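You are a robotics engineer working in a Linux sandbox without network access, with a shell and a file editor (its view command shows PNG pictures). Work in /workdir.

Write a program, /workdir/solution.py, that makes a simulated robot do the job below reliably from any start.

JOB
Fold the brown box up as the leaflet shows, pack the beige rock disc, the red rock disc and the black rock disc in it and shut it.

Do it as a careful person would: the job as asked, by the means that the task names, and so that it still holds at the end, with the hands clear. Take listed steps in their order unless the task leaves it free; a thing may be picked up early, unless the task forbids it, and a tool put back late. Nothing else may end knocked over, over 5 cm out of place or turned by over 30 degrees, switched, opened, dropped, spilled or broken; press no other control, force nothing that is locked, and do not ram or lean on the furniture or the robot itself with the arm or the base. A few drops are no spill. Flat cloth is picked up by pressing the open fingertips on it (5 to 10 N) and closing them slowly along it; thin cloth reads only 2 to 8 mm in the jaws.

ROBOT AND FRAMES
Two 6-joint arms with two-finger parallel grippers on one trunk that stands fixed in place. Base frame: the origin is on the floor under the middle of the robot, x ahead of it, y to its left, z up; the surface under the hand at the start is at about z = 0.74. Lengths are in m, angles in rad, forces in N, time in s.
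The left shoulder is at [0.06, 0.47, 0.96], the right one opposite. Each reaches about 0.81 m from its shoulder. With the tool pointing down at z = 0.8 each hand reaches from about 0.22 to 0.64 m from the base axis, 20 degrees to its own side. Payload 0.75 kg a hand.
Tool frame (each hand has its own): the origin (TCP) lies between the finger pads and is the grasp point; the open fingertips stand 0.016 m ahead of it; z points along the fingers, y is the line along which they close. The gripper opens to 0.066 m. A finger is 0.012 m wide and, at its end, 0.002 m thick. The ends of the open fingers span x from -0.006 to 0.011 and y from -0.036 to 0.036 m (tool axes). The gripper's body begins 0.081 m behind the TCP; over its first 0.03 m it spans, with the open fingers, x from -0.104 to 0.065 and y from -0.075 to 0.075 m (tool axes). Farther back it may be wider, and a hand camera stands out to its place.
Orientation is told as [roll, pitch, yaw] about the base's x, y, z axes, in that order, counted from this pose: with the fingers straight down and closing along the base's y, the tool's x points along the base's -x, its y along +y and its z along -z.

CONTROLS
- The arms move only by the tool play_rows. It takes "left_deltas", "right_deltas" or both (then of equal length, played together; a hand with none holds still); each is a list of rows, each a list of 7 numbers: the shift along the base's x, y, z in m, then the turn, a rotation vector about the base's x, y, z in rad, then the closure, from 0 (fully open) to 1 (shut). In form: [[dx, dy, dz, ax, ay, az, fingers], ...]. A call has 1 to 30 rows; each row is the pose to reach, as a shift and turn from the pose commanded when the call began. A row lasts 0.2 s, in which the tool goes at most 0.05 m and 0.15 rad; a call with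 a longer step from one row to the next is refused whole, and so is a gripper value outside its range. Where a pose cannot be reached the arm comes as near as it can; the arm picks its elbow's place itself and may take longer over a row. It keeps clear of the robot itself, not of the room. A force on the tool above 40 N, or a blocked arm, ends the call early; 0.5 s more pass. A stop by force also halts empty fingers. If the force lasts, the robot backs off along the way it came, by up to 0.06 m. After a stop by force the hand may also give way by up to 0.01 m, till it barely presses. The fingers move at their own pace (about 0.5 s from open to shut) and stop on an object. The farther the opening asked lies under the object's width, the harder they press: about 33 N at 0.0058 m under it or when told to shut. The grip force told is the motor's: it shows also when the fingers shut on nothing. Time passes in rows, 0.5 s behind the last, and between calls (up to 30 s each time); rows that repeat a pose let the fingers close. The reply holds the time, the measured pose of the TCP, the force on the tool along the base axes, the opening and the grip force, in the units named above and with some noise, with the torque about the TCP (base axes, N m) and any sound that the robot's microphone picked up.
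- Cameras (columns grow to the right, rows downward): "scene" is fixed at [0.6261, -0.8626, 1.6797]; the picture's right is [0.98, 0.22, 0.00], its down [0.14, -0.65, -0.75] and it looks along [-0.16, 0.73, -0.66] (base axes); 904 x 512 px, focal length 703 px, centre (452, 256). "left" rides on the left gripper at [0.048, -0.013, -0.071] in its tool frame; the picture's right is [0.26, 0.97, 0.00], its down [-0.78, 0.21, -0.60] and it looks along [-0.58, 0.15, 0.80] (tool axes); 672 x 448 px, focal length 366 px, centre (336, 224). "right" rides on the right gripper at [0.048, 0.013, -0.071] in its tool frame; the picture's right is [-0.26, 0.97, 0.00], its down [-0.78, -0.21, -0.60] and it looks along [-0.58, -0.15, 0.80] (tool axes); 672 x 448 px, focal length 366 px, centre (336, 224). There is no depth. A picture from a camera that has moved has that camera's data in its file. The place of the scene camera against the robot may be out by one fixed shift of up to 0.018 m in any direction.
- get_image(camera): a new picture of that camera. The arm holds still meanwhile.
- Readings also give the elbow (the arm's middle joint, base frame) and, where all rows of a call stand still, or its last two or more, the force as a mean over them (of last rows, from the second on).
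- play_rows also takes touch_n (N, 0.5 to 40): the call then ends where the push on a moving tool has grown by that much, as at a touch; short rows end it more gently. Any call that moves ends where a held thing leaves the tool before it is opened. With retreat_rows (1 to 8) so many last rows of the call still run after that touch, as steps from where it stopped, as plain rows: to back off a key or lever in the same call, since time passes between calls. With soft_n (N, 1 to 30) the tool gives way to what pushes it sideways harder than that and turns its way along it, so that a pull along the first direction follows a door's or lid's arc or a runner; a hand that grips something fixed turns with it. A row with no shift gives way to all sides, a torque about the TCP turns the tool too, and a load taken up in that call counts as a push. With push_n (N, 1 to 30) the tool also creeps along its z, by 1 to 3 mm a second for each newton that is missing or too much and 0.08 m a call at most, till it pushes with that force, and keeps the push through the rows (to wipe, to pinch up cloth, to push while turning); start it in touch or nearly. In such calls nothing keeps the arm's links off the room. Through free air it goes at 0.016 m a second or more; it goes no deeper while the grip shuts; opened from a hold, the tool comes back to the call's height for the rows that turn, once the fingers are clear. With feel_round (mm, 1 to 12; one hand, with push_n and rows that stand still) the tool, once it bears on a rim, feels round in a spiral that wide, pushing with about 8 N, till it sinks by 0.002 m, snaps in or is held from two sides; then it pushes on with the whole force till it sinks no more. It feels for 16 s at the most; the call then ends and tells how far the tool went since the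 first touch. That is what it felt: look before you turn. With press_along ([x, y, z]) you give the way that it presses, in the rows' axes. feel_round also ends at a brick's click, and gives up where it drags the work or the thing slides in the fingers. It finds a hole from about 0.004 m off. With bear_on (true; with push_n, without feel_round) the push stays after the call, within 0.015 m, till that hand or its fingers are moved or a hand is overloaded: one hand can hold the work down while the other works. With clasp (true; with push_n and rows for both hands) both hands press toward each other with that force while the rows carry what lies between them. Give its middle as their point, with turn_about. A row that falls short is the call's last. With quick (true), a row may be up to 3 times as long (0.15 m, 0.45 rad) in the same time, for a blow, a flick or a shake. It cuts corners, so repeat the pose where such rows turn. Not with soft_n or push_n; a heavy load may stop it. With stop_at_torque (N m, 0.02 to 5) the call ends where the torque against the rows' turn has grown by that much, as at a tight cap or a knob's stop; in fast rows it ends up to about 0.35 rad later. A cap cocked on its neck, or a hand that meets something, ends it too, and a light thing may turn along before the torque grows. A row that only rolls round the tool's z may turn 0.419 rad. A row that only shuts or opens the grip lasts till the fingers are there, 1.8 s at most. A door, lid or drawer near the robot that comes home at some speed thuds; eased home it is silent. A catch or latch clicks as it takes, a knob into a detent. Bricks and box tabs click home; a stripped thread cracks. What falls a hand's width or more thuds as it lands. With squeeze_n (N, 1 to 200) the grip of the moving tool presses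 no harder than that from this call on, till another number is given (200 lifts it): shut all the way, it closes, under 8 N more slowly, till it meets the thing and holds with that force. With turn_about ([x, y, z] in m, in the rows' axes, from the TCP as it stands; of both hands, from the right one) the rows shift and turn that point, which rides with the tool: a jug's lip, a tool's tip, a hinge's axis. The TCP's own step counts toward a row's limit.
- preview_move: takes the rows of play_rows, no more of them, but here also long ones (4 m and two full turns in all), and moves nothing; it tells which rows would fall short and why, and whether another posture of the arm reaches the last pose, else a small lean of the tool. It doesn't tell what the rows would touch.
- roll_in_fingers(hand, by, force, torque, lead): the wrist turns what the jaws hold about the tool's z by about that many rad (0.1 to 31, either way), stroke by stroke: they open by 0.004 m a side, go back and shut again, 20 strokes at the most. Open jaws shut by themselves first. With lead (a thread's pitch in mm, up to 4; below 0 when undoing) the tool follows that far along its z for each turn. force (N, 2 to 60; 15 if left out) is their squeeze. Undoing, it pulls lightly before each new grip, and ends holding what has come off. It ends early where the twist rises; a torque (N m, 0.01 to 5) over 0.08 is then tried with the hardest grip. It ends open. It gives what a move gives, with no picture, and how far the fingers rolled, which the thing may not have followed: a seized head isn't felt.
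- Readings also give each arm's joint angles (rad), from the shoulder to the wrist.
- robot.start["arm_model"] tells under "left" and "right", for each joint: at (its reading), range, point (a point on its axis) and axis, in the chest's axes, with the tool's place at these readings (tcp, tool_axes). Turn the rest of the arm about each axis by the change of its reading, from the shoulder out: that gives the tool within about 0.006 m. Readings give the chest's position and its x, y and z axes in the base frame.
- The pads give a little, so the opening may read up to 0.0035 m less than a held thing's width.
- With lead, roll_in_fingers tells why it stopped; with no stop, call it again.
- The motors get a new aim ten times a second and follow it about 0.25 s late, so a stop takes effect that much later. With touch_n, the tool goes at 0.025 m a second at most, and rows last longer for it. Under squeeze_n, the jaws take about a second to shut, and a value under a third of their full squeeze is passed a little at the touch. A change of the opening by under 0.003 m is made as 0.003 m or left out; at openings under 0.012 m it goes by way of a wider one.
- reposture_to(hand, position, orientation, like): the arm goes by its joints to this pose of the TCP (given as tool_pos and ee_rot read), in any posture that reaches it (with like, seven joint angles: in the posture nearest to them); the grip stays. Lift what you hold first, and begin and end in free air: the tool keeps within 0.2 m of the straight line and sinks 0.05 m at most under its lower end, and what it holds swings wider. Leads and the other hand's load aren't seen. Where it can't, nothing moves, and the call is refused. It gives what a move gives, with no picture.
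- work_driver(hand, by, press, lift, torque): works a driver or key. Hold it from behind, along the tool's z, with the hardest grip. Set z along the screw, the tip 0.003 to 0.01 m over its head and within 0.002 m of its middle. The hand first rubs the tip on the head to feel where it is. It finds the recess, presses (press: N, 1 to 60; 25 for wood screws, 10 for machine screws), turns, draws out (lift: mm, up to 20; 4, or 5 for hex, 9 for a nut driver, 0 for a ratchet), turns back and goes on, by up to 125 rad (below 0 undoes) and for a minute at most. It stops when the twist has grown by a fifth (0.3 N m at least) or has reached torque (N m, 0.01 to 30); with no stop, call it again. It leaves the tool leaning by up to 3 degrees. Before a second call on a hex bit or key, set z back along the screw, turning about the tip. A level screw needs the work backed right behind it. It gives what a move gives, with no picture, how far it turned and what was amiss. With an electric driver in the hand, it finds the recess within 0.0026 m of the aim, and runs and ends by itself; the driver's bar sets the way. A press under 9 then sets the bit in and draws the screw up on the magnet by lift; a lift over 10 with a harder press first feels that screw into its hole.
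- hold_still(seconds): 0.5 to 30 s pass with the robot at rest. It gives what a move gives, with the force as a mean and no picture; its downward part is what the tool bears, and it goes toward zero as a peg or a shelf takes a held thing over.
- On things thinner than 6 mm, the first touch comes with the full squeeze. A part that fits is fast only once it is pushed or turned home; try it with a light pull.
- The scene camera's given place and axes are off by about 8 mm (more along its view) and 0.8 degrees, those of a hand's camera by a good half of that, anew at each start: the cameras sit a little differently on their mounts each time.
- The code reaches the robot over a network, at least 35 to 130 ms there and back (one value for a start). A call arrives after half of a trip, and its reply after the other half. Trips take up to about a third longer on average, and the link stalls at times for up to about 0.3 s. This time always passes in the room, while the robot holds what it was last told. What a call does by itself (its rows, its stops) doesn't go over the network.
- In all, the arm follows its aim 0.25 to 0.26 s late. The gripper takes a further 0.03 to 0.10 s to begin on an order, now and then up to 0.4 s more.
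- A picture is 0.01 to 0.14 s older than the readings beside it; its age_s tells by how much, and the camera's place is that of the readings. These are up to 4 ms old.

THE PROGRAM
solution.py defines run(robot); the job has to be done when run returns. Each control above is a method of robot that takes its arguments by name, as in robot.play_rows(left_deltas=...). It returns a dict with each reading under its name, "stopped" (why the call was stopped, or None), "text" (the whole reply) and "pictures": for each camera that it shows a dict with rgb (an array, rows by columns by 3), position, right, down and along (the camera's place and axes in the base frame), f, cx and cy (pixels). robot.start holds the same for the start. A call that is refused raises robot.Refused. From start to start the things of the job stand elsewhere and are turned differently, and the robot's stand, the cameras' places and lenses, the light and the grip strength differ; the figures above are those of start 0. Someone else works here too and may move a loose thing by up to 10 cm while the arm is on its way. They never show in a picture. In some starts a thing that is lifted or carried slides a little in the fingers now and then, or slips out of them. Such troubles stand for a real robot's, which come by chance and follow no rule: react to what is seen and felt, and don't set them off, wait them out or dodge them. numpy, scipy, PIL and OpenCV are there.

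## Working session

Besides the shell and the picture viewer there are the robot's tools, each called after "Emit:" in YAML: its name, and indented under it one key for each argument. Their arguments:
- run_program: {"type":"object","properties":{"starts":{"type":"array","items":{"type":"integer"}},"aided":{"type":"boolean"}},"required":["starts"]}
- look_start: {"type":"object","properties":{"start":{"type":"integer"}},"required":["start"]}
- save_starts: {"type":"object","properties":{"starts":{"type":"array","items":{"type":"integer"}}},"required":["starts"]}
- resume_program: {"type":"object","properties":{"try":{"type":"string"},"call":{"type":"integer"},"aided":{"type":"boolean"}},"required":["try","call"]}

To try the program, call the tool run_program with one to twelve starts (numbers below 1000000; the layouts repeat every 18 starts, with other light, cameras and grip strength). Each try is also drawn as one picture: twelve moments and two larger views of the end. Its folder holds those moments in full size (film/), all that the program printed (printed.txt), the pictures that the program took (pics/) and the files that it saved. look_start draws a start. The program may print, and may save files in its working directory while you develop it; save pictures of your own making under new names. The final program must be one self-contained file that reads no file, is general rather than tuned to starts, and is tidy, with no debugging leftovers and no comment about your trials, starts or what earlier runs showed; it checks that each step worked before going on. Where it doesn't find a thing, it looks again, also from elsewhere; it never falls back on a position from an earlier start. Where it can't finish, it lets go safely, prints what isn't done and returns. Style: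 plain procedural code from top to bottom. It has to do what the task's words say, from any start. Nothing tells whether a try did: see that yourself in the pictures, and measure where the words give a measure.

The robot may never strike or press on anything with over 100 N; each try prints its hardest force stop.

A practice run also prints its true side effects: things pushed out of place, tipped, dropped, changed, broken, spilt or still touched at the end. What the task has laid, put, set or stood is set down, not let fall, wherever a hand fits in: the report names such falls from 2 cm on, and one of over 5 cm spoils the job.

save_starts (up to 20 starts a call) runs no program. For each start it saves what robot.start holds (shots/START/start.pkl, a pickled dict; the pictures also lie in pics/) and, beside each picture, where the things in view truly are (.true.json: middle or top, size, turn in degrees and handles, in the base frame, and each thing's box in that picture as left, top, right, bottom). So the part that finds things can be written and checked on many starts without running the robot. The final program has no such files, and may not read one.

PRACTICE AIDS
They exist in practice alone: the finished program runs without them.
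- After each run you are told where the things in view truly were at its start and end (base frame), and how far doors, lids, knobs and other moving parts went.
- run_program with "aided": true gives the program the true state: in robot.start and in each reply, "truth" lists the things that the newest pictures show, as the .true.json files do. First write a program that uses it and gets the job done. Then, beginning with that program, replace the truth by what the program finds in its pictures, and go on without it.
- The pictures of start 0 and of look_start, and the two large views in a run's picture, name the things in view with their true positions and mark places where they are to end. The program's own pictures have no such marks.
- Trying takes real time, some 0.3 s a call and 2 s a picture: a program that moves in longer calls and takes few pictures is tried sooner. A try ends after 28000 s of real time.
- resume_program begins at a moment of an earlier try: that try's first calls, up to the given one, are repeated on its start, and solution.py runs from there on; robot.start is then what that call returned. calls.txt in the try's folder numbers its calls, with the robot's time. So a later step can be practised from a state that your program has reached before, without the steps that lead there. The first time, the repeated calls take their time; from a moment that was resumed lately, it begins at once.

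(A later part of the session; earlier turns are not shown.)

```bash
cd /workdir; wc -l src/*; cat src/0_head.py src/1_arm.py src/2_box.py
```

```text
   92 src/0_head.py
  110 src/1_arm.py
   81 src/2_box.py
  260 src/3_sight.py
  202 src/4_look.py
  185 src/5_move.py
  538 src/6_fold.py
  286 src/7_pack.py
 1754 total
"""Folds the brown mailer box, packs the three rock discs into it and shuts it.

Places on the box are told in its own frame, in mm and degrees: the origin lies on the table under the middle of
the base, X runs to the right side wall and Y toward the lid. A hinge reads 0 when flat and 90 when folded.
Card springs back by about two fifths, so every hinge is bent well past the angle at which it has to stay.
Poses in the base frame are pairs of a position (m) and a rotation matrix.
"""
import re
from itertools import product

import cv2
import numpy as np
from scipy.optimize import least_squares
from scipy.spatial.transform import Rotation

HANDS = ('left', 'right')
OTHER = {'left': 'right', 'right': 'left'}
SIDE = {'left': 1, 'right': -1}
UP = np.array([0., 0., 1.])
TABLE = 0.74
S = {}


class Trouble(Exception):
    """A step did not go as planned."""


# ---------------------------------------------------------------- small geometry

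def sin(degrees):
    return np.sin(np.radians(degrees))


def cos(degrees):
    return np.cos(np.radians(degrees))


def unit(v):
    return np.asarray(v, float) / np.linalg.norm(v)


def turn(axis, angle):
    """Rotation by angle (rad) about a unit axis."""
    K = np.array([[0, -axis[2], axis[1]], [axis[2], 0, -axis[0]], [-axis[1], axis[0], 0]])
    return np.eye(3) + np.sin(angle) * K + (1 - np.cos(angle)) * K @ K


def from_rotvec(w):
    return Rotation.from_rotvec(w).as_matrix()


def to_rotvec(R):
    return Rotation.from_matrix(R).as_rotvec()


def axes(z, y):
    """Tool axes with the fingers along z that close along y."""
    z = unit(z)
    y = unit(np.asarray(y, float) - z * np.dot(y, z))
    return np.c_[np.cross(y, z), y, z]


def heading(azimuth):
    return np.array([cos(azimuth), sin(azimuth), 0])


def lean(azimuth, tilt):
    """Direction of fingers that point down, with their tips swung out toward the azimuth."""
    return heading(azimuth) * sin(tilt) - UP * cos(tilt)


def blend(keys, steps):
    """Straight runs through the key rows, in which no column changes by more than its step."""
    keys = np.array(keys, float)
    rows = [keys[0]]
    for a, b in zip(keys[:-1], keys[1:]):
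        n = max(1, int(np.ceil((abs(b - a) / steps).max() - 1e-9)))
        rows += [a + (b - a) * k / n for k in range(1, n + 1)]
    return rows


def between(a, b, step, swing=0.09, least=1):
    """Poses on the straight way from a (left out) to b."""
    d, w = b[0] - a[0], to_rotvec(b[1] @ a[1].T)
    n = int(max(least, np.ceil(np.linalg.norm(d) / step), np.ceil(np.linalg.norm(w) / swing)))
    return [(a[0] + d * k / n, from_rotvec(w * k / n) @ a[1]) for k in range(1, n + 1)]


def shifted(pose, by):
    return pose[0] + by, pose[1]


# ---------------------------------------------------------------- the arms

DOWN = np.diag([-1., 1., -1.])
TOOL_AT_ZERO = np.array([[0, 0, 1.], [0, 1, 0], [-1, 0, 0]])
JOINT_ZERO = np.array([0, 0, np.pi / 2, 0, 0, 0])
JOINT_RANGE = np.array([[-3.05, 3.05], [-1.815, 1.2217], [0.035, 3.106], [-3.05, 3.05], [-1.8326, 2.199], [-3.05, 3.05]])
JOINT_POINTS = np.array([[0.06, 0.47, 0.912], [0.06, 0.47, 0.96], [0.1196, 0.47, 1.26], [0.3196, 0.47, 1.26],
                         [0.4195, 0.47, 1.26], [0.5242, 0.47, 1.26], [0.6193, 0.47, 1.26]])
FRICTION = np.array([2, 13.5, 5.5, 2.5, 2.5, 2]) * 1e-3     # rad by which each joint trails its command
GIVE = np.array([0, 3, 1.8, 12, 6, 70]) * 1e-3              # rad of sag for each N m of the arm's weight
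STIFFNESS = np.array([57, 265, 227, 50, 55, 25.])           # N m / rad
TIP = np.array([0.003, 0, 0.016])
OPEN = 66.
PARK = {'left': (np.array([0.33, 0.38, 1.05]), DOWN), 'right': (np.array([0.33, -0.38, 1.05]), DOWN)}

# The hand as corner points and as balls (x, y, distance behind the fingertips[, radius]).
HULL = np.array([(a * (0.008 + 0.022 * k), b * (0.021 + 0.029 * k), 0.095 * k)
                 for k in np.linspace(0, 1, 9) for a in (1, -1) for b in (1, -1)]
                + [(x, y, d) for d in (0.092, 0.116) for x in (0.018, -0.018) for y in np.linspace(-0.072, 0.072, 5)]
                + [(-0.103, y, d) for y in (-0.024, 0.024) for d in (0.124, 0.15)]
                + [(0.054, y, d) for y in (-0.02, 0.02) for d in (0.094, 0.12)])
BALLS = np.array([(0, b * y, d, r) for b in (1, -1) for y, d, r in ((0.033, 0.003, 0.004), (0.036, 0.03, 0.013))]
                 + [(x, y, 0.062, 0.015) for y in (0.04, -0.04) for x in (-0.013, 0.013)]
                 + [(x, y, 0.11, 0.018) for x in (-0.012, 0.012) for y in (-0.06, -0.02, 0.02, 0.06)]
                 + [(-0.085, 0, 0.135, 0.036), (-0.05, 0, 0.15, 0.025), (0.05, 0, 0.1, 0.022), (0, 0, 0.15, 0.036),
                    (0, 0, 0.18, 0.04), (0, 0, 0.216, 0.045)])


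def forward(hand, q):
    """TCP position and axes, and a point on and the direction of each joint's axis."""
    s = SIDE[hand]
    home = JOINT_POINTS * [1, s, 1]
    R, t, points, directions = np.eye(3), np.zeros(3), [], []
    for point, axis, angle in zip(home, ([0, 0, -s], [0, 1, 0], [0, 1, 0], [-s, 0, 0], [0, 1, 0], [-s, 0, 0]),
                                  q - JOINT_ZERO):
        points.append(R @ point + t)
        directions.append(R @ axis)
        Q = turn(directions[-1], angle)
        R, t = Q @ R, Q @ (t - points[-1]) + points[-1]
    return R @ home[6] + t, R @ TOOL_AT_ZERO, np.array(points), np.array(directions)


def inverse(hand, pose):
    """Joint angles for a TCP pose, and the least reserve to a limit (below 0: out of reach)."""
    s = SIDE[hand]
    upper, fore, offset = 0.30586, 0.2999, np.arctan2(0.0596, 0.3)
    wrist = pose[0] - 0.1998 * pose[1][:, 2] - JOINT_POINTS[1] * [1, s, 1]
    azimuth, span = np.arctan2(wrist[1], wrist[0]), np.linalg.norm(wrist)
    d = np.clip(span, 0.05, upper + fore - 1e-4)
    shoulder = (np.pi / 2 - np.arctan2(wrist[2], np.hypot(*wrist[:2])) - offset
                - np.arccos((upper ** 2 + d ** 2 - fore ** 2) / (2 * upper * d)))
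    elbow = np.pi + offset - np.arccos((upper ** 2 + fore ** 2 - d ** 2) / (2 * upper * fore))
    M = (turn(UP, azimuth) @ turn([0, 1, 0], shoulder + elbow - np.pi / 2)).T @ pose[1] @ TOOL_AT_ZERO.T
    q = np.array([-s * azimuth, shoulder, elbow, -s * np.arctan2(M[1, 0], -M[2, 0]),
                  np.arccos(np.clip(M[0, 0], -1, 1)), -s * np.arctan2(M[0, 1], M[0, 2])])
    return q, min((q - JOINT_RANGE[:, 0]).min(), (JOINT_RANGE[:, 1] - q).min(), (upper + fore - span) * 10)


def sag(hand, q):
    """How far the arm's weight bends each joint."""
    _, R, P, A = forward(hand, q)
    masses = ((1, 0.79, 0.3 * P[1] + 0.7 * P[2]), (2, 0.32, 0.45 * P[2] + 0.55 * P[3]), (3, 0.41, (P[3] + P[4]) / 2),
              (4, 0.115, P[4] + 0.047 * R[:, 2]), (5, 0.6, P[4] + 0.11 * R[:, 2] - 0.01 * R[:, 0]))
    torque = np.zeros(6)
    for j, mass, centre in masses:
        torque[:j + 1] += (np.cross(centre - P[:j + 1], -9.81 * mass * UP) * A[:j + 1]).sum(1)
    return torque * GIVE


def joints(hand):
    return np.array(S['reading'][hand + '_joint angles'])[[0, 1, 3, 4, 5, 6]]


def tool(hand):
    """Where the hand truly is."""
    return forward(hand, joints(hand) + S['calibration'][hand][:6])[:2]


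def opening(hand):
    return S['reading'][hand + '_grip_width'] * 1e3


def on_hand(pose, points):
    return pose[0] + np.c_[points[:, :2], TIP[2] - points[:, 2]] @ pose[1].T


def arm_balls(hand, pose):
    P = forward(hand, inverse(hand, pose)[0])[2]
    forearm = P[4] + (P[2] - P[4]) * np.array([[0.25], [0.5], [0.75], [1]])
    return np.vstack([on_hand(pose, BALLS), forearm]), np.r_[BALLS[:, 3], [0.04] * 4]


def gap(hand, pose, other_pose):
    """Free space between the two arms."""
    (a, ra), (b, rb) = arm_balls(hand, pose), arm_balls(OTHER[hand], other_pose)
    return (np.linalg.norm(a[:, None] - b, axis=2) - ra[:, None] - rb).min()


def reserves(hand, pose):
    """Distance of a pose from the joint limits, the stretched wrist and the robot's own deck; 1 is plenty."""
    q, limit = inverse(hand, pose)
    P = on_hand(pose, HULL)
    off_deck = np.maximum(np.maximum(0.780 - P[:, 2], P[:, 2] - 0.837), 0)
    return limit / 0.06, (q[4] - 0.12) / 0.15, (2.7 - abs(q[3])) / 0.3, (P[:, 0] + 5 * off_deck - 0.1786).min() / 0.02


def room(hand, pose):
    return min(*reserves(hand, pose), 0.3 + gap(hand, pose, S['aim'][OTHER[hand]]) / 0.025)


# ---------------------------------------------------------------- the box

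CARD = 2.6
HALF = CARD / 2


def make_panels():
    """For each panel of the flat blank: its parent, a point on its hinge, the hinge's axis and its outline."""
    def mirrored(half):
        return half + [(-x, y) for x, y in half[::-1]]

    panels = {
        'base': (None, (0, 0), (1, 0), mirrored([(96.5, -61.5), (96.5, 61.5)])),
        'front': ('base', (0, -61.5), (-1, 0), mirrored([(97.8, -104.7), (97.8, -64), (96.5, -61.5)])),
        'top': ('front', (0, -104.7), (-1, 0), mirrored([(94.5, -111.4), (94.5, -104.7)])),
        'inner': ('top', (0, -111.4), (-1, 0),
                  mirrored([(36.5, -153), (37.5, -155.6), (69, -155.6), (70, -152.9), (92.3, -152.9), (94.5, -111.4)])),
        'back': ('base', (0, 61.5), (1, 0), mirrored([(96.5, 61.5), (96.5, 104.7)])),
        'lid': ('back', (0, 104.7), (1, 0), mirrored([(92.6, 104.7), (92.6, 218.1)])),
        'flap': ('lid', (0, 218), (1, 0), mirrored([(86.8, 218.1), (75.6, 252.5)]))}
    for side, s in (('right', 1), ('left', -1)):
        for name, parent, point, axis, outline in (
                (side, 'base', (s * 96.5, 0), (0, -s), [(96.5, -58.3), (139.8, -58.3), (139.8, 58.3), (96.5, 58.3)]),
                (side + ' front ear', side, (0, -58.3), (-1, 0),
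                 [(99.6, -114), (128, -114), (138, -94.5), (138, -58.3), (99.6, -58.3)]),
                (side + ' back ear', side, (0, 58.3), (1, 0),
                 [(99.4, 58.3), (138, 58.3), (138, 89), (127.7, 108.7), (99.4, 108.7)]),
                (side + ' wing', 'lid', (s * 92, 0), (0, -s),
                 [(92.6, 110.9), (99, 112.2), (106, 117), (113, 124.5), (120, 135), (126.9, 148.8), (126.9, 197.7),
                  (92.6, 211.4)])):
            panels[name] = (parent, point, axis, [(s * x, y) for x, y in outline][::s])
    return {name: (parent, np.r_[point, 0.], np.r_[axis, 0.], np.array(outline, float))
            for name, (parent, point, axis, outline) in panels.items()}


PANELS = make_panels()
NAMES = list(PANELS)
HINGES = NAMES[1:]
SLOTS = [np.array([(s * x, y) for x, y in ((35, -57.2), (35, -52.8), (71.5, -52.8), (71.5, -57.2))][::s]) for s in (1, -1)]


def folded(folds):
    """Each panel's rotation and shift from the flat blank to the box frame."""
    frames = {'base': (np.eye(3), UP * HALF)}
    for name, (parent, point, axis, _) in PANELS.items():
        if parent:
            (R, t), Q = frames[parent], turn(axis, np.radians(folds.get(name, 0)))
            frames[name] = (R @ Q, t + R @ (point - Q @ point))
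    return frames


def box_axes(place=None):
    return turn(UP, (S['place'] if place is None else place)[2])


def from_box(points, place=None):
    place = S['place'] if place is None else place
    return np.asarray(points, float) @ box_axes(place).T * 1e-3 + [place[0], place[1], TABLE]


def to_box(points):
    return (points - from_box([0, 0, 0])) @ box_axes() * 1e3


def at(point, R, finger=0.):
    """Hand pose with a fingertip, so far along the tool's y, on a point of the box frame; R in the box's axes."""
    R = box_axes() @ R
    return from_box(point) - R @ (TIP + [0, finger * 1e-3, 0]), R


def on_panel(name, folds, point, z, y):
    """Like at(), with the point and the tool's axes told on the flat blank and carried along with a panel."""
    R, t = folded(folds)[name]
    return at(R @ point + t, axes(R @ z, R @ y))


def tip(hand, finger=0.):
    p, R = tool(hand)
    return to_box(p + R @ (TIP + [0, finger * 1e-3, 0]))
```

```bash
cd /workdir; cat src/5_move.py src/7_pack.py
```

```text
# ---------------------------------------------------------------- moving

def call(name, **arguments):
    reply = getattr(S['robot'], name)(**arguments)
    if name != 'get_image':
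        S['reading'] = reply
        S['clicks'] += ''.join(re.findall('heard:.*', reply['text'])).count('click')
    return reply


def row(pose, width=None, push=None, finger=0.):
    """A pose with the jaws' opening (mm) and a push (N; downward, or a vector in the box frame) of a fingertip."""
    return pose[0], pose[1], width, -UP * push if np.isscalar(push) else push, finger


def command_for(hand, pose, push=None, finger=0.):
    """What to command so that the soft, sticking joints really take a pose and push there."""
    q, limit = inverse(hand, pose)
    if limit < 0 or abs(q - inverse(hand, S['aim'][hand])[0]).max() > 1.2:
        raise Trouble(f'a pose is out of the {hand} arm\'s reach')
    bent = q.copy()
    if push is not None:
        p, R, points, directions = forward(hand, q)
        bent += np.cross(directions, p + R @ (TIP + [0, finger * 1e-3, 0]) - points) @ box_axes() @ push / STIFFNESS
    S['sense'][hand] = np.clip(S['sense'][hand] + (bent - S['bent'][hand]) / 0.003, -1, 1)
    S['bent'][hand], S['aim'][hand] = bent, pose
    return forward(hand, bent - S['calibration'][hand][:6] - sag(hand, q) + S['bias'][hand] + FRICTION * S['sense'][hand])[:2]


def take_stock(hand):
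    """Plans on from where the hand is."""
    S['aim'][hand], S['bent'][hand] = tool(hand), joints(hand) + S['calibration'][hand][:6]


def lose_commands():
    """Any stop sets the commanded poses of both hands to where they are."""
    for hand in HANDS:
        S['command'][hand] = forward(hand, joints(hand) - sag(hand, joints(hand)))[:2]
        S['adrift'].add(hand)


def closure(hand):
    return float(np.clip(1 - S['width'][hand] / OPEN, 0, 1))


def anchor(hand):
    """After a stop the commanded pose is known only roughly; this sets it anew. The hand has to be in free air."""
    p, R = S['command'][hand]
    call('reposture_to', hand=hand, position=p.tolist(), orientation=Rotation.from_matrix(R @ DOWN).as_euler('xyz').tolist(),
         like=np.insert(inverse(hand, (p, R))[0], 2, 0).tolist())
    S['adrift'].discard(hand)


def drive(paths, squeeze=None):
    """Plays a list of poses or rows for each hand, together."""
    plan, options = [{} for _ in range(max(map(len, paths.values())))], {'squeeze_n': squeeze} if squeeze else {}
    for hand, path in paths.items():
        for k, goals in enumerate(plan):
            p, R, width, push, finger = (*path[min(k, len(path) - 1)], None, None, 0.)[:5]
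            S['width'][hand] = S['width'][hand] if width is None else width
            goals[hand] = command_for(hand, (p, R), push, finger), closure(hand)
    while plan:
        rows, reached, last = {hand: [] for hand in plan[0]}, [], dict(S['command'])
        for k, goals in enumerate(plan):
            n = max(len(between(last[hand], goals[hand][0], 0.048, 0.145)) for hand in rows)
            reached += [k] * (n - 1) + [k + 1]
            for hand, (goal, fingers) in goals.items():
                rows[hand] += [(pose, fingers) for pose in between(last[hand], goal, 1, 10, n)]
                last[hand] = goal
        reply = call('play_rows', **options, **{hand + '_deltas': [
            [*(p - S['command'][hand][0]).tolist(), *to_rotvec(R @ S['command'][hand][1].T).tolist(), fingers]
            for (p, R), fingers in rows[hand][:30]] for hand in rows})
        options, played = {}, min(len(reached), 30)
        if reply['stopped']:
            kept = {hand: (S['command'][hand], closure(hand)) for hand in HANDS}
            lose_commands()
            if 'left the tool' not in reply['stopped']:
                raise Trouble(reply['stopped'])
            played = int(re.search(r'row (\d+)', reply['stopped']).group(1))
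            plan = [{**kept, **goals} for goals in plan[reached[played - 1]:] or plan[-1:] * 2]
        elif 'out of reach' in reply['text']:
            lose_commands()
            raise Trouble('an arm fell short')
        else:
            S['command'].update({hand: rows[hand][played - 1][0] for hand in rows})
            plan = plan[reached[played - 1]:]


def move(hand, pose, step=12, width=None):
    """Goes straight to a pose, so many mm in a row."""
    drive({hand: [row(p, width) for p in between(S['aim'][hand], pose, step * 1e-3) + [pose]]})


def raised(pose, high):
    return np.r_[pose[0][:2], max(pose[0][2], TABLE + high * 1e-3)], pose[1]


def route(hand, pose, high):
    """The way to a pose: up to a height (mm), across as the joints go, and down."""
    a, b = raised(S['aim'][hand], high), raised(pose, high)
    qa, qb = inverse(hand, a)[0], inverse(hand, b)[0]
    n = int(max(np.linalg.norm(b[0] - a[0]) / 0.04, abs(qb - qa).max() / 0.14)) + 1
    across = [raised(forward(hand, qa + (qb - qa) * k / n)[:2], (a[0][2] + (b[0][2] - a[0][2]) * k / n - TABLE) * 1e3)
              for k in range(1, n)]
    return between(S['aim'][hand], a, 0.03) + across + [b] + between(b, pose, 0.025) + [pose]


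def reachable_route(hand, pose, high):
    """The way to a pose, lowered where the arm would not reach so high."""
    return max((route(hand, pose, max(high - less, min(high, 100))) for less in range(0, 101, 20)),
               key=lambda path: min(0.03, *(inverse(hand, p)[1] for p in path)))


def joint_error(hand):
    return np.clip(inverse(hand, S['aim'][hand])[0] - S['calibration'][hand][:6] - joints(hand), -0.02, 0.02)


def learn(hand, error):
    S['bias'][hand] = np.clip(S['bias'][hand] + error, -0.018, 0.018)


def travel(hand, pose, width=None, high=90):
    """Takes the empty hand to a pose in free air, and learns from how well it got there."""
    if hand in S['adrift']:
        move(hand, raised(S['aim'][hand], high), 25)
        anchor(hand)
    learn(hand, -0.3 * S['bias'][hand])
    drive({hand: [row(p, width if k > 2 else None) for k, p in enumerate(reachable_route(hand, pose, high))]}, 200)
    learn(hand, 0.5 * joint_error(hand))


def trim(hand):
    """Takes out what is left of the error of a hand that touches nothing."""
    for _ in range(3):
        if np.linalg.norm(tool(hand)[0] - S['aim'][hand][0]) < 0.0012:
            break
        error, sense = joint_error(hand), S['sense'][hand]
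        S['sense'][hand] = np.where(abs(error) > 0.002, np.sign(error), sense)
        learn(hand, 0.7 * np.where(S['sense'][hand] * sense > 0, error, 0.5 * error))
        drive({hand: [S['aim'][hand]] * 2})


def choose(hand, options, poses, cost=lambda *option: 0):
    """The option whose poses leave the arm the most room."""
    rated = []
    for option in options:
        path = poses(*option)
        q = np.array([inverse(hand, pose)[0] for pose in path])
        least = min(min(room(hand, pose) for pose in path), 1) - 2 * (abs(np.diff(q, axis=0)) > 2).any()
        rated.append((3 * least - cost(*option) - 0.05 * abs(q[:, 5]).max(), least, option))
    _, least, option = max(rated, default=(0, -1, None))
    if least < 0:
        raise Trouble(f'the {hand} arm has no room to work here')
    return option


def press(hand, pose, force, finger=0.):
    drive({hand: between(S['aim'][hand], pose, 0.004) + [row(pose, None, force * k, finger) for k in (0.3, 0.6, 1, 1)]})


def grip(hand, force):
    """Shuts the jaws where they are; returns what they read."""
    drive({hand: [row(S['aim'][hand], 0)] * 4}, force)
    return opening(hand)


def lift(hand, by=80, width=None):
    """Stops pushing, opens the jaws if a width is given, and goes up."""
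    pose = S['aim'][hand]
    release = [pose] * 2 + [row(pose, width)] * (0 if width is None else 3)
    drive({hand: release + between(pose, shifted(pose, UP * by * 1e-3), 0.016)})


def park(hand):
    """Takes an empty hand away from the box."""
    if S['aim'][hand][0][2] < TABLE + 0.05:
        lift(hand)
    if np.linalg.norm(S['aim'][hand][0] - PARK[hand][0]) > 0.03 or hand in S['adrift']:
        travel(hand, PARK[hand], OPEN, box_height() + 45)


def wait(seconds):
    call('hold_still', seconds=seconds)


# ---------------------------------------------------------------- packing and shutting

DISCS = ('beige', 'red', 'black')
SEATS = np.array([(-48, 22), (48, 22), (0, 12), (-55, -12), (55, -12), (0, -15)])


def on_disc(foot, azimuth, tilt, s, up=0):
    """Pose in which the jaws take a disc low down by its rim, or so many mm above that."""
    R = axes(lean(azimuth, tilt), s * heading(azimuth + 90))
    return foot + (UP * (3 + 4 * sin(tilt) + up) + heading(azimuth) * 6 * sin(tilt) / cos(tilt)) * 1e-3 - R @ TIP, R


def in_box(foot):
    return (abs(to_box(foot)[:2]) < [96, 61]).all()


def find_disc(colour):
    """Looks for a disc with the scene camera, then from above the box and the table; notes all the discs that show."""
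    for point in (None, from_box([0, 0, 0]), [0.5, -0.1, TABLE], [0.35, -0.1, TABLE], [0.55, 0.1, TABLE]):
        if point is not None:
            overlook('right', np.array(point), 0.3)
        pic = picture('scene' if point is None else 'right')
        feet = {name: foot for name in DISCS if (foot := spot_disc(pic, name)) is not None}
        S['discs'].update(feet)
        if colour in feet:
            return


def pack_disc(colour, distance):
    """Looks at a disc again from a distance, takes it and sets it down in the box.

    If that fails, its place is no longer known.
    """
    def taking(tilt, s, azimuth, veer, up=0):
        return on_disc(foot, outward + veer, tilt, s, up)

    def laying(tilt, s, azimuth, veer, up=0):
        return on_disc(from_box([*seat, CARD]), np.degrees(S['place'][2]) + azimuth, tilt, s, up)

    def viewing(*way):
        return shifted(taking(*way, 5), -distance * taking(*way)[1][:, 2])

    def to_others(points, radii, enough):
        return min([enough] + [(np.linalg.norm(points - other, axis=-1) - radii).min() for other in S['discs'].values()])

    def cost(tilt, s, azimuth, veer):
        free = to_others(on_hand(taking(tilt, s, azimuth, veer), BALLS) - UP * 0.009, BALLS[:, 3], 0.03)
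        return 0.02 * tilt + 0.005 * abs(azimuth - 90) + 0.01 * abs(veer) - 100 * free

    def held():
        return 36 < opening('right') < 45

    foot = S['discs'].pop(colour)
    outward = np.degrees(np.arctan2(foot[1] + JOINT_POINTS[1, 1], foot[0] - JOINT_POINTS[1, 0]))
    seat = max(SEATS, key=lambda seat: to_others(from_box([*seat, CARD]), 0, 0.046))
    way = choose('right', product(range(15, 51, 5), (1, -1), (90, 100, 110), range(-60, 61, 20)),
                 lambda *way: [viewing(*way), taking(*way), taking(*way, 70), laying(*way, 70), laying(*way)], cost)
    travel('right', viewing(*way), 64, 85)
    seen = spot_disc(picture('right'), colour)
    if seen is None or np.linalg.norm(seen - foot) > 0.025:
        return park('right')
    foot = seen
    move('right', taking(*way, 25))
    move('right', taking(*way), 10)
    grip('right', 28)
    if held():
        drive({'right': route('right', laying(*way, 55), 80)})
        learn('right', 0.5 * joint_error('right'))
    if held():
        look(free=False)
        move('right', laying(*way, 55))
        move('right', laying(*way, -1), 7)
    if held():
        S['discs'][colour] = from_box([*seat, CARD])
    lift('right', max(75 - tip('right')[2], 0), min(opening('right') + 9, OPEN))
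    if colour not in S['discs']:
        park('right')


def pack():
    for colour in DISCS:
        for distance in (0.055, 0.055, 0.07, 0.085, 0.06, 0.1):
            find_disc(colour)
            if colour not in S['discs']:
                raise Trouble(f'the {colour} disc is not to be seen')
            if in_box(S['discs'][colour]):
                break
            pack_disc(colour, distance)
        else:
            raise Trouble(f'the {colour} disc cannot be packed')


def on_lid(s, back, lid, tilt, short, off=0):
    """Pose with the fingertips on the outside of the lid, so many mm short of its front edge."""
    R, t = folded({'back': back, 'lid': lid})['lid']
    point = R @ [-15, 218 - short, -HALF - off] + t + np.array([0, cos(tilt), sin(tilt)]) * np.clip((180 - back - lid) / 5, 0, 4)
    return at(point, axes(lean(90, tilt), [s, 0, 0]))


def reach_lid(keys):
    """Brings the left hand behind the lid and takes that along the keys; returns which way round the hand is."""
    s, = choose('left', [(1,), (-1,)], lambda s: [on_lid(s, *key) for key in keys[::2]],
                lambda s: 0.5 * (box_axes()[:, 1] @ on_lid(s, *keys[-1])[1][:, 0] > 0))
    travel('left', shifted(on_lid(s, *keys[0]), box_axes() @ [0, 0.04, 0.02]), 50, 150)
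    move('left', on_lid(s, *keys[0]))
    drive({'left': [on_lid(s, *key) for key in keys]})
    return s


def tuck_flap(back, lid):
    """The left hand draws the lid over; the right holds the box, then turns the flap in so that it passes the rim."""
    def at_rim(s, y, z, tilt=20):
        return at([40, y, z], axes(lean(90, tilt), [s, 0, 0]))

    r, = choose('right', [(1,), (-1,)], lambda s: [at_rim(s, -55, z, 35) for z in (47, 77)],
                lambda s: 0.5 * (at_rim(s, -55, 47, 35)[1][2, 0] > 0))
    travel('right', at_rim(r, -55, 59, 35), 50, 80)
    trim('right')
    press('right', at_rim(r, -55, 47, 35), 10)
    bent = min(lid + 12, 56)
    s = reach_lid(blend([(back, lid, -40, 30, 12), (min(back + 15, 80), bent, -40, 30, 3), (80, bent - 2, -30, 27, 0),
                         (90, bent, -22, 22, 0), (90, max(bent, 43), -22, 20, 0), (90, 56, -25, 22, 0), (90, 56, -25, 22, 0)], 3))
    drive({'right': [S['aim']['right']] * 2 + [at_rim(r, *key) for key in ((-60, 53, 34), (-72, 57, 33), (-84, 60, 30))]})
    drive({'left': [row(on_lid(s, 90, *key), None, 1) for key in blend([(56, -25, 22), (61, -35, 24), (61, -35, 24)], 2)],
           'right': [at_rim(r, -84, 60, tilt) for tilt in (28, 26, 24, 22, 20)]})
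    learn('right', 0.5 * joint_error('right'))
    way_in = blend([(-84, 60), (-66, 57), (-52, 53), (-52, 53)], 3)
    for high, deep in ((61, -52), (57, -49), (53, -46)):
        drive({'right': [row(at_rim(r, *key), None, np.array([0, 4, 0])) for key in way_in + [(deep, 53)] * 4],
               'left': [row(on_lid(s, 90, high, -35, 24), None, 1)]})
        drive({'left': [row(on_lid(s, 90, a, -35, 26), None, np.array([0, -1.5, -3])) for a, in blend([[high], [77], [77]], 2)]})
        if tool('left')[0][2] < S['aim']['left'][0][2] + 0.007:
            break
        way_in = [(deep, 53)] * 3
    else:
        raise Trouble('the flap does not pass the rim')
    drive({'right': [at_rim(r, *key) for key in ((-57, 54), (-65, 56), (-80, 62), (-100, 85))]})
    return s


def shut():
    settle('lid')
    park('left')
    back, lid = S['folds']['back'], S['folds']['lid']
    s = tuck_flap(back, lid) if back + lid < 150 else reach_lid(blend([(back, lid, -35, 26, 12), (90, 77, -35, 26, 0)], 3))
    drive({'left': [row(on_lid(s, 90, a, -35, 26), None, 5) for a in (79, 81, 83, 85, 87, 90, 90, 90)]})
    lift('left')
    for hand in HANDS:
        park(hand)
    wait(5)
    S['folds'].update(LID_STAGES[-1])
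    look(others=LID_STAGES)
    park('left')
    if S['folds']['back'] + S['folds']['lid'] < 171:
        raise Trouble('the lid did not stay shut')


# ---------------------------------------------------------------- the job

def find_blank():
    """Looks for the flat blank with the scene camera, then with the left hand's: there first, then over the table.

    Its outline is nearly the same both ways round; its front is the end that lies toward the robot.
    """
    yaws = range(-134, 46, 2)
    for place in [search_box(picture('scene'), yaws)[1], *np.array([(0.35, 0.15, 0), (0.5, 0.3, 0), (0.45, -0.05, 0)])]:
        S['place'] = place
        overlook('left', from_box([0, 40, 0]), 0.4)
        fit, S['place'] = search_box(picture('left'), yaws)
        if fit > 0.45:
            return
    raise Trouble('the blank is not to be seen')


def survey():
    """Finds the flat blank, and uses it as a pattern to calibrate the arms and cameras."""
    for hand in HANDS:
        park(hand)
    find_blank()
    pics, chance = [], np.random.default_rng(S['tries'])
    for hand in HANDS:
        views = 0
        for _ in range(2000):
            pose = vantage(hand, from_box([0, chance.uniform(0, 100), 0]), chance.uniform(0.2, 0.32),
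                           chance.uniform(-1.2, 1.2) + 0.55 - 0.35 * SIDE[hand], chance.uniform(-0.6, 0.6),
                           chance.uniform(-0.4, 0.7))
            ends = pose[0] - np.outer([0, 0.15], pose[1][:, 2])
            if pose[0][2] < TABLE + 0.08 or ends[:, 0].min() < 0.27 or to_box(ends)[:, 1].max() > 150:
                continue
            if min(min(room(hand, p) for p in between(S['aim'][hand], pose, 0.03)), room(hand, pose)) < 1:
                continue
            move(hand, pose, 35)
            learn(hand, 0.35 * joint_error(hand))
            pics.append(picture(hand))
            views += 1
            if views == 7:
                break
        park(hand)
    pics.append(picture('scene'))
    calibrate(pics)
    for hand in HANDS:
        S['aim'][hand] = forward(hand, inverse(hand, S['aim'][hand])[0] + S['calibration'][hand][:6])[:2]
        S['bent'][hand] = inverse(hand, S['aim'][hand])[0]
    map_table(pics[-1])


def succeeds(title, action, *arguments):
    try:
        action(*arguments)
        return True
    except (Trouble, S['robot'].Refused, np.linalg.LinAlgError) as trouble:
        print(f'Trouble while {title}: {trouble}')
        return False


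def let_go(hand):
    take_stock(hand)
    gripping = S['reading'][hand + '_finger_force'] > 2 or opening(hand) < 20
    drive({hand: [row(S['aim'][hand], min(opening(hand) + 16 * gripping, OPEN))] * 3}, 200)


def back_out(hand, ahead):
    take_stock(hand)
    pose = S['aim'][hand]
    if pose[0][2] < TABLE + 0.2:
        move(hand, shifted(pose, [ahead, 0, ahead] - 0.06 * pose[1][:, 2]))
    park(hand)


def withdraw():
    """Lets go of everything and takes both hands up and away."""
    wait(0.5)
    for hand in HANDS:
        succeeds('letting go', let_go, hand)
    for hand in HANDS:
        for ahead in (0, 0.02, 0.04):
            if succeeds('backing out', back_out, hand, ahead):
                break


def begin(robot):
    S.clear()
    S.update(robot=robot, reading=robot.start, clicks=0, tries=0, green={}, folds=dict.fromkeys(HINGES, 0.), adrift=set(),
             place=np.array([0.35, 0.1, 0]), top=np.zeros(MAP_SIZE, np.uint8), things=np.zeros(MAP_SIZE, np.uint8), discs={},
             calibration={'left': np.zeros(12), 'right': np.zeros(12), 'scene': np.zeros(6)}, aim={}, bent={}, command={},
             width=dict.fromkeys(HANDS, OPEN), bias=dict.fromkeys(HANDS, np.zeros(6)), sense=dict.fromkeys(HANDS, np.zeros(6)))
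    lose_commands()
    for hand in HANDS:
        take_stock(hand)


# The steps, each with the hinges that it may move and the states in which it may leave them if it is broken off.
SIDE_HINGES = [name for name in HINGES if name in HANDS or 'ear' in name]
LID_HINGES = ['back', 'lid', 'flap', 'left wing', 'right wing']
FRONT_STAGES = [{'front': a, 'top': b, 'inner': c} for a, b, c in ((30, 0, 0), (52, 35, 65), (89, 70, 107))]
BACK_STAGES = [{'back': a, 'lid': b} for a, b in ((20, 0), (45, 0), (43, 25))]
LID_STAGES = [{'back': a, 'lid': b, 'flap': c} for a, b, c in ((45, 30, 62), (55, 50, 62), (85, 68, 62), (88, 91, 87))]
STEPS = (('finding the blank', survey, [], []),
         ('folding the sides', fold_sides, SIDE_HINGES, []),
         ('folding the ears', fold_ears, SIDE_HINGES, []),
         ('folding the front wall', fold_front, SIDE_HINGES + ['front'], FRONT_STAGES),
         ('folding the back wall', fold_back, LID_HINGES, BACK_STAGES),
         ('folding the wings and the flap', fold_lid, LID_HINGES, []),
         ('packing the discs', pack, LID_HINGES, []),
         ('shutting the box', shut, LID_HINGES, LID_STAGES))


def take_up(step, loose, stages):
    S['loose'] = loose
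    if loose:
        look(free=S['tries'] > 0, others=stages if S['tries'] else [])
    step()


def run(robot):
    begin(robot)
    for index, (title, *step) in enumerate(STEPS):
        for tries in range(6):
            S['tries'] = tries
            if succeeds(title, take_up, *step):
                break
            withdraw()
        else:
            print('Not done: ' + ', '.join(undone[0] for undone in STEPS[index:]))
            return
    print('The box is folded, packed and shut.')
```

```bash
cd /workdir; cat src/6_fold.py | head -330
```

```text
# ---------------------------------------------------------------- holding and shifting the box

def astride(point, outward, tilt, finger, s, psi):
    """Pose with a fingertip on a point and the jaws closing in the upright plane along outward.

    The hand leans inward by tilt and sideways by psi; s tells which finger is the outer one.
    """
    outward = np.array(outward, float)
    across = outward * cos(tilt) + UP * sin(tilt)
    return at(point, turn(across, np.radians(psi)) @ axes(outward * sin(tilt) - UP * cos(tilt), s * across), s * finger)


def at_side(side, out, y, z, tilt, finger, s, psi):
    """The same across a side wall's hinge, so far outside it."""
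    return astride([-SIDE[side] * (96.5 + out), y, z], [-SIDE[side], 0, 0], tilt, finger, s, psi)


def either_way(leans):
    return [(s, psi) for s in (1, -1) for psi in leans]


def swung(pose, y, angle):
    """A pose turned about the line along X that lies on the table at y."""
    Q, point = turn(box_axes()[:, 0], np.radians(angle)), from_box([0, y, 0])
    return point + Q @ (pose[0] - point), Q @ pose[1]


def riding(pose, place):
    """The poses of a hand that takes the box along to another place."""
    n = int(np.linalg.norm((place - S['place']) * [1, 1, 0.15]) / 0.008) + 2
    stops = [S['place'] + (place - S['place']) * k for k in np.linspace(0, 1, n)]
    return [(from_box(to_box(pose[0]), stop), box_axes(stop) @ box_axes().T @ pose[1]) for stop in stops]


def hold(hand, point, leans, width, force):
    """Holds the card down on the table with both fingertips, leaning by the first (azimuth, tilt) that leaves room."""
    def pose(s, k, up=0):
        return at([*point, CARD + up], axes(lean(*leans[k]), s * heading(leans[k][0] + 90)))

    way = choose(hand, either_way(range(len(leans))), lambda s, k: [pose(s, k), pose(s, k, 50)], lambda s, k: 0.2 * k)
    travel(hand, pose(*way, 12), width, 75)
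    trim(hand)
    press(hand, pose(*way), force)


def carry(place):
    """Takes a standing side wall with the left hand and slides the box to a place; the hand keeps hold."""
    def pose(side, s, psi, r=21):
        angle = S['folds'][side]
        return at_side(side, r * cos(angle), 0, HALF + 1 + r * sin(angle), angle - 90, 0, s, psi)

    high = max(box_height() + 35, 90)
    way = choose('left', [(side, *way) for side in HANDS if S['folds'][side] > 50 for way in either_way(range(-30, 31, 10))],
                 lambda *way: [raised(pose(*way, 60), high - 40), pose(*way, 60)] + riding(pose(*way), place)[::2],
                 lambda side, s, psi: 0.02 * abs(psi) + (side == 'right') + 0.2 * max(15 - clearance([pose(side, s, psi)]), 0))
    travel('left', pose(*way, 60), 30, high)
    move('left', pose(*way))
    if not 0.8 < grip('left', 30) < 9:
        raise Trouble('the side wall is not in the jaws')
    path = riding(pose(*way), place)
    drive({'left': path + path[-1:]})
    S['place'] = place


def drag(place):
    """Slides the flat blank to a place, with the left hand's fingertips pressed on its base. That cannot turn it."""
    def pose(azimuth, tilt, s, up=0):
        return at([0, 30, CARD + up], axes(lean(azimuth, tilt), s * heading(azimuth + 90)))

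    way = choose('left', [(azimuth, tilt, s) for azimuth in range(0, 360, 45) for tilt in (0, 20) for s in (1, -1)],
                 lambda *way: [pose(*way, 50)] + riding(pose(*way), place)[::3], lambda azimuth, tilt, s: 0.02 * tilt)
    travel('left', pose(*way, 12), OPEN)
    trim('left')
    press('left', pose(*way), 14)
    path, push = riding(pose(*way), place), 14 * (0.4 * unit(to_box(from_box([0, 0, 0], place))) - UP)
    drive({'left': [row(stop, None, push) for stop in path + path[-1:]] + [row(path[-1], None, 10)] * 2})
    S['place'] = place


def holding(hand):
    return tip(hand)[2] < 20


def settle(work):
    """Brings the box to where the arms can do a piece of work."""
    for _ in range(3):
        place = work_place(work)
        if np.allclose(place, S['place']):
            return
        park('right')
        if has_handle():
            carry(place)
            lift('left', 70, 30)
        else:
            drag(place)
            lift('left', 70)
        look()


def pin_corner():
    """Sees to it that the right hand holds the flat blank where the left can raise its left side."""
    if not holding('right') or spare('first side', S['place'])[0] < 0:
        settle('first side')
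    if not holding('right'):
        hold('right', (100, -75), [(140, 30), (120, 30), (100, 35), (140, 20), (120, 20), (105, 45)], 44, 14)


def pin_blank():
    """Sees to it that the right hand holds the blank where the left can work on it."""
    if not holding('right') or spare('ears', S['place'])[0] < 0:
        settle('ears')
    if not holding('right'):
        park('left')
        hold('right', (15, -125), [(115, 48)], 50, 12)


# ---------------------------------------------------------------- side walls and ears

SIDE_HEIGHT = 43.3
# At the left, near the shoulder, the joints' friction adds much to the reading that the force stop goes by.
BITE_PUSH = {'left': (18, 18, 16), 'right': (19, 24, 24)}


def side_edge(angle):
    """The outer corner of a side wall's edge: how far outside its hinge, and how high over the base."""
    return np.array([SIDE_HEIGHT * cos(angle) + HALF * sin(angle), SIDE_HEIGHT * sin(angle) - HALF * cos(angle) - HALF])


def biting(side, tilt, width, s, psi, up=0):
    """Pose with the inner fingertip on the base, so placed that the open jaws span the side wall's edge."""
    inside = min(61 - side_edge(S['folds'][side])[0], 47)
    return at_side(side, -inside - 1, 0, CARD + 3 * abs(sin(psi)) + up, tilt, -width / 2 - 1 - (tilt > 0), s, psi)


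def bite_stroke(start, inside):
    """Wall angle, lean and opening along a bite. The edge clings to the outer pad; a steep wall is then pushed over."""
    stroke, height = [], max(side_edge(start)[1], 0)
    for angle in np.arange(start, 140, 0.5):
        edge = side_edge(angle) + [inside, 0]
        tilt = np.degrees(np.arctan2(edge[1], edge[0]) - np.arcsin(min(1, height / np.linalg.norm(edge))))
        if start > 36:
            tilt = np.clip(tilt, 37 * (angle - start) / (105 - start), 37)
        if tilt > 37:
            break
        width = edge @ [cos(tilt), sin(tilt)] if angle < 90 + tilt else (
            (inside * sin(angle) + HALF * cos(angle) + HALF) / sin(angle - tilt))
        stroke.append((angle, tilt, width))
    keys = stroke[:1]
    for key in stroke[1:-1]:
        if key[1] - keys[-1][1] > min(2.6, 0.8 + 0.4 * len(keys)) or keys[-1][2] - key[2] > 1.5:
            keys.append(key)
    return keys + stroke[-1:]


def bite_side(side, harder):
    """With one fingertip standing on the base, the other pad takes the wall's edge and rocks it further up.

    At a flat wall both fingertips rub as the jaws close, so they close harder then, and the arm pushes inward as well.
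    harder (N) is added to the squeeze.
    """
    start = S['folds'][side]
    flat, steep, reach = start < 6, start > 36, side_edge(start)[0]
    pushes = np.array(BITE_PUSH[side]) - 1.5 * min(S['tries'], 3) * (side == 'left')
    first, load, span = -3 if flat else 1, pushes[0] - 3 * flat, min(61, 47 + reach)

    def rocked(tilt, width, jaws, force, inward=0):
        return row(biting(side, tilt, min(width, OPEN), s, psi), min(jaws, OPEN), np.array([SIDE[side] * inward, 0, -force]),
                   -s * width / 2)

    s, psi = choose('left', either_way(range(-25, 26, 5)), lambda *way: [biting(side, t, 60, *way) for t in (-3, 12, 24, 37)],
                    lambda s, psi: 0.03 * abs(psi))
    travel('left', biting(side, first, OPEN, s, psi, 10 + side_edge(start)[1]), OPEN, 70)
    trim('left')
    press('left', biting(side, first, OPEN, s, psi), load, -s * OPEN / 2)
    jaws = span - (15 if flat else 8)
    drive({'left': [rocked(first, span, jaws, load)] * 6}, 13 + harder if flat else 5 + harder / 2)
    stroke = bite_stroke(start, span - reach + np.clip(opening('left') - span + (1.5 if flat else 0.7), -5, 4))
    keys = [(tilt, width, min(jaws, width - 4) if flat else width - (1.5 if steep else 6),
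             np.interp(tilt, [0, 20, 37], pushes), flat * np.interp(tilt, [8, 20], [4 + harder / 2, 0]))
            for _, tilt, width in stroke]
    drive({'left': [rocked(*key) for key in keys[:1] + keys + keys[-1:] * 2]}, 11 if steep else None)
    rest, slack = 0.58 * (stroke[-1][0] - 12), np.clip(opening('left') - stroke[-1][2], -6, 3) + 2
    back = [(tilt, width + slack) for angle, tilt, width in stroke[::-1] if angle > rest - 4][::2]
    drive({'left': [rocked(*keys[-1][:3], 7)] * 2 + [rocked(tilt, width, width, 7) for tilt, width in back]
           + [rocked(back[-1][0], width, width, 4) for width in back[-1][1] + np.array([4, 8, 12])]})
    lift('left', 60)
    look({side: rest})


def stand_side(side, pin):
    misses = 0
    for _ in range(10):
        start = S['folds'][side]
        if start > 58:
            return
        pin()
        bite_side(side, (0, 6, 3, 8)[misses % 4])
        misses = misses + 1 if S['folds'][side] < start + 3 else 0
    raise Trouble(f'the {side} side does not come up')


def crease_side(side, force):
    """The outer finger takes the standing wall over to the inside and presses it down there for a while."""
    def pose(angle, s, psi, out=0, up=0):
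        r = np.interp(angle, [75, 136], [28, 34])
        return at_side(side, r * cos(angle) + HALF * sin(angle) + out, 0,
                       HALF + r * sin(angle) - HALF * cos(angle) + 3 * abs(sin(psi)) + up, 0, OPEN / 2, s, psi)

    start = min(S['folds'][side], 88)
    s, psi = choose('left', either_way(range(-25, 26, 5)),
                    lambda *way: [pose(start, *way, 14, 30), pose(start, *way, 14), pose(151, *way)],
                    lambda s, psi: 0.03 * abs(psi))
    travel('left', pose(start, s, psi, 14, 10), OPEN)
    trim('left')
    drive({'left': [pose(start, s, psi, out) for out in (13, 7)] + [pose(a, s, psi) for a, in blend([[start], [136]], 5.5)]
           + [row(pose(136 + 15 * k, s, psi), None, force * k, s * OPEN / 2) for k in (0.25, 0.5, 0.75, 1, 1)]})
    wait(10)
    drive({'left': [pose(a, s, psi) for a in np.linspace(151, 100, 7)] + [pose(100, s, psi, 12, up) for up in (5, 25, 50)]})
    look({side: 90, side + ' front ear': -20, side + ' back ear': -20})


def roll_ear(side, end):
    """Takes an ear by its faces and rolls it in as far as the finger between it and the wall allows."""
    name, sx, sy = f'{side} {end} ear', -SIDE[side], 1 if end == 'back' else -1
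    start, wall = S['folds'][name], S['folds'][side]

    def pose(angle, s, slant, up=0):
        R, t = folded({side: np.interp(angle, [0, 40], [wall, 87]), name: angle})[name]
        Q = folded({side: 88, name: angle})[name][0]
        return at(R @ [sx * 120.5, sy * 89.3, 0] + t + UP * up, axes(Q @ [-sx * cos(slant), sy * sin(slant), 0], s * Q[:, 2]))

    way = choose('left', either_way((-10, 0, 10, 20)),
                 lambda *way: [pose(start, *way, 40)] + [pose(a, *way) for a in np.linspace(start, 158, 7)],
                 lambda s, slant: 0.017 * abs(slant))
    travel('left', pose(start, *way, 35), 36)
    trim('left')
    move('left', pose(start, *way))
    if 0.8 < grip('left', 16) < 9:
        drive({'left': [pose(a, *way) for a, in blend([[start], [158], [158]], 8)]})
        wait(2)
        drive({'left': [pose(a, *way) for a, in blend([[158], [84]], 8)]})
        start = 82
    lift('left', 60, 24)
    look({name: start})


def tuck_ear(side, end, goal):
    """With one finger outside the wall, the other draws the rolled ear on, nearly flat against the wall."""
    name, sy = f'{side} {end} ear', 1 if end == 'back' else -1

    def jaws(y, inner, outer, s, psi, z=19):
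        return row(at_side(side, inner, sy * (58.3 + y), z, 0, (inner - outer) / 2, s, psi), outer - inner)

    keys = [(16 + 48 * cos(S['folds'][name] - 6) / sin(S['folds'][name] - 6), -35, 15), (2, -35, 14), (-10, -35, 11),
            (-20, -31, 5), (-30, -23, 2), (-35, 42 * sin(goal) / cos(goal) - HALF, HALF)]
    back = [(-35, -18, 2), (-35, -26, 3), (-35, -34, 4), (-36, -42, 5), (-38, -49, 6), (-40, -55, 8)]
    way = choose('left', either_way(range(-15, 16, 5)),
                 lambda *way: [jaws(*keys[k], *way, z) for k in (0, 1, -1) for z in (19, 60)], lambda s, psi: 0.03 * abs(psi))
    travel('left', jaws(*keys[0], *way, 55)[:2], 50, 70)
    trim('left')
    drive({'left': [jaws(*keys[0], *way, z) for z in (42, 30)] + [jaws(*key, *way) for key in blend(keys + keys[-1:] * 5, 7)]
           + [jaws(*key, *way) for key in back] + [jaws(*back[-1], *way, z) for z in (19, 30, 45, 60, 80)]})
    look({name: 88})


def fold_sides():
    look({side: S['folds'][side] for side in HANDS})
    stand_side('left', pin_corner)
    park('right')
    stand_side('right', pin_blank)
    for side in HANDS:
        for force in (15, 19, 23):
            if S['folds'][side] < 87:
                stand_side(side, pin_blank)
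                pin_blank()
                crease_side(side, force)
        if S['folds'][side] < 84:
            raise Trouble(f'the {side} side does not stay up')


def fold_ears():
    for end in ('back', 'front'):
        for side in HANDS:
            name, goal = f'{side} {end} ear', 168 if end == 'back' else 164
            for _ in range(5):
                if S['folds'][name] < 84:
                    pin_blank()
                if S['folds'][name] < 60:
                    roll_ear(side, end)
                elif S['folds'][name] < 84:
                    tuck_ear(side, end, goal)
                    goal = min(goal + 3, 172)
            if S['folds'][name] < 80:
                raise Trouble(f'the {name} does not stay in')
    lift('right')


# ---------------------------------------------------------------- the front wall

def front_jaws(y, z, tilt, width, force=0, x=22):
    """Row for the right hand across the front wall, told by its lower, outer fingertip."""
    return row(astride([x, y, z], [0, 1, 0], tilt, -width / 2, 1, 27), width, force)


def front_stroke(keys, squeeze=None):
    drive({'right': [front_jaws(*key) for key in blend([(*key, 0)[:5] for key in keys + keys[-1:]], [4, 4, 2.5, 6, 6])]}, squeeze)


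def raise_front():
    """The left hand tips the box up for one finger of the right to get under its front, which that then lifts."""
    carry(work_place('front'))
    look(free=False)
    grasp = S['aim']['left']
    tipping = [shifted(swung(grasp, 252, -5 * k), UP * 0.004 * k) for k in (0, 0.25, 0.5, 0.75, 1)]
    drive({'left': tipping + tipping[-1:]})
    travel('right', front_jaws(-180, 16, 50, 60)[:2], 60)
    trim('right')
    front_stroke([(-180, 16, 50, 60), (-165, 12, 50, 60), (-145, 9, 50, 60)], 20)
    drive({'left': tipping[::-1] + tipping[:1]})
    lift('left', 70, 30)
    look()
    hold_floor()
    front_stroke([(-146, 7, 50, 60), (-143, 14, 50, 56), (-135, 28, 50, 45), (-125, 41, 48, 35), (-113, 53, 45, 26),
                  (-99, 63, 42, 26), (-84, 70, 40, 26), (-70, 73, 38, 26), (-90, 66, 42, 26), (-112, 52, 45, 26),
                  (-135, 36, 45, 26), (-150, 25, 45, 26), (-172, 38, 45, 26), (-190, 30, 45, 26)])
    look({'front': 30, 'top': 0, 'inner': 0}, False)
    if S['folds']['front'] < 20:
        raise Trouble('the front did not come up')
```

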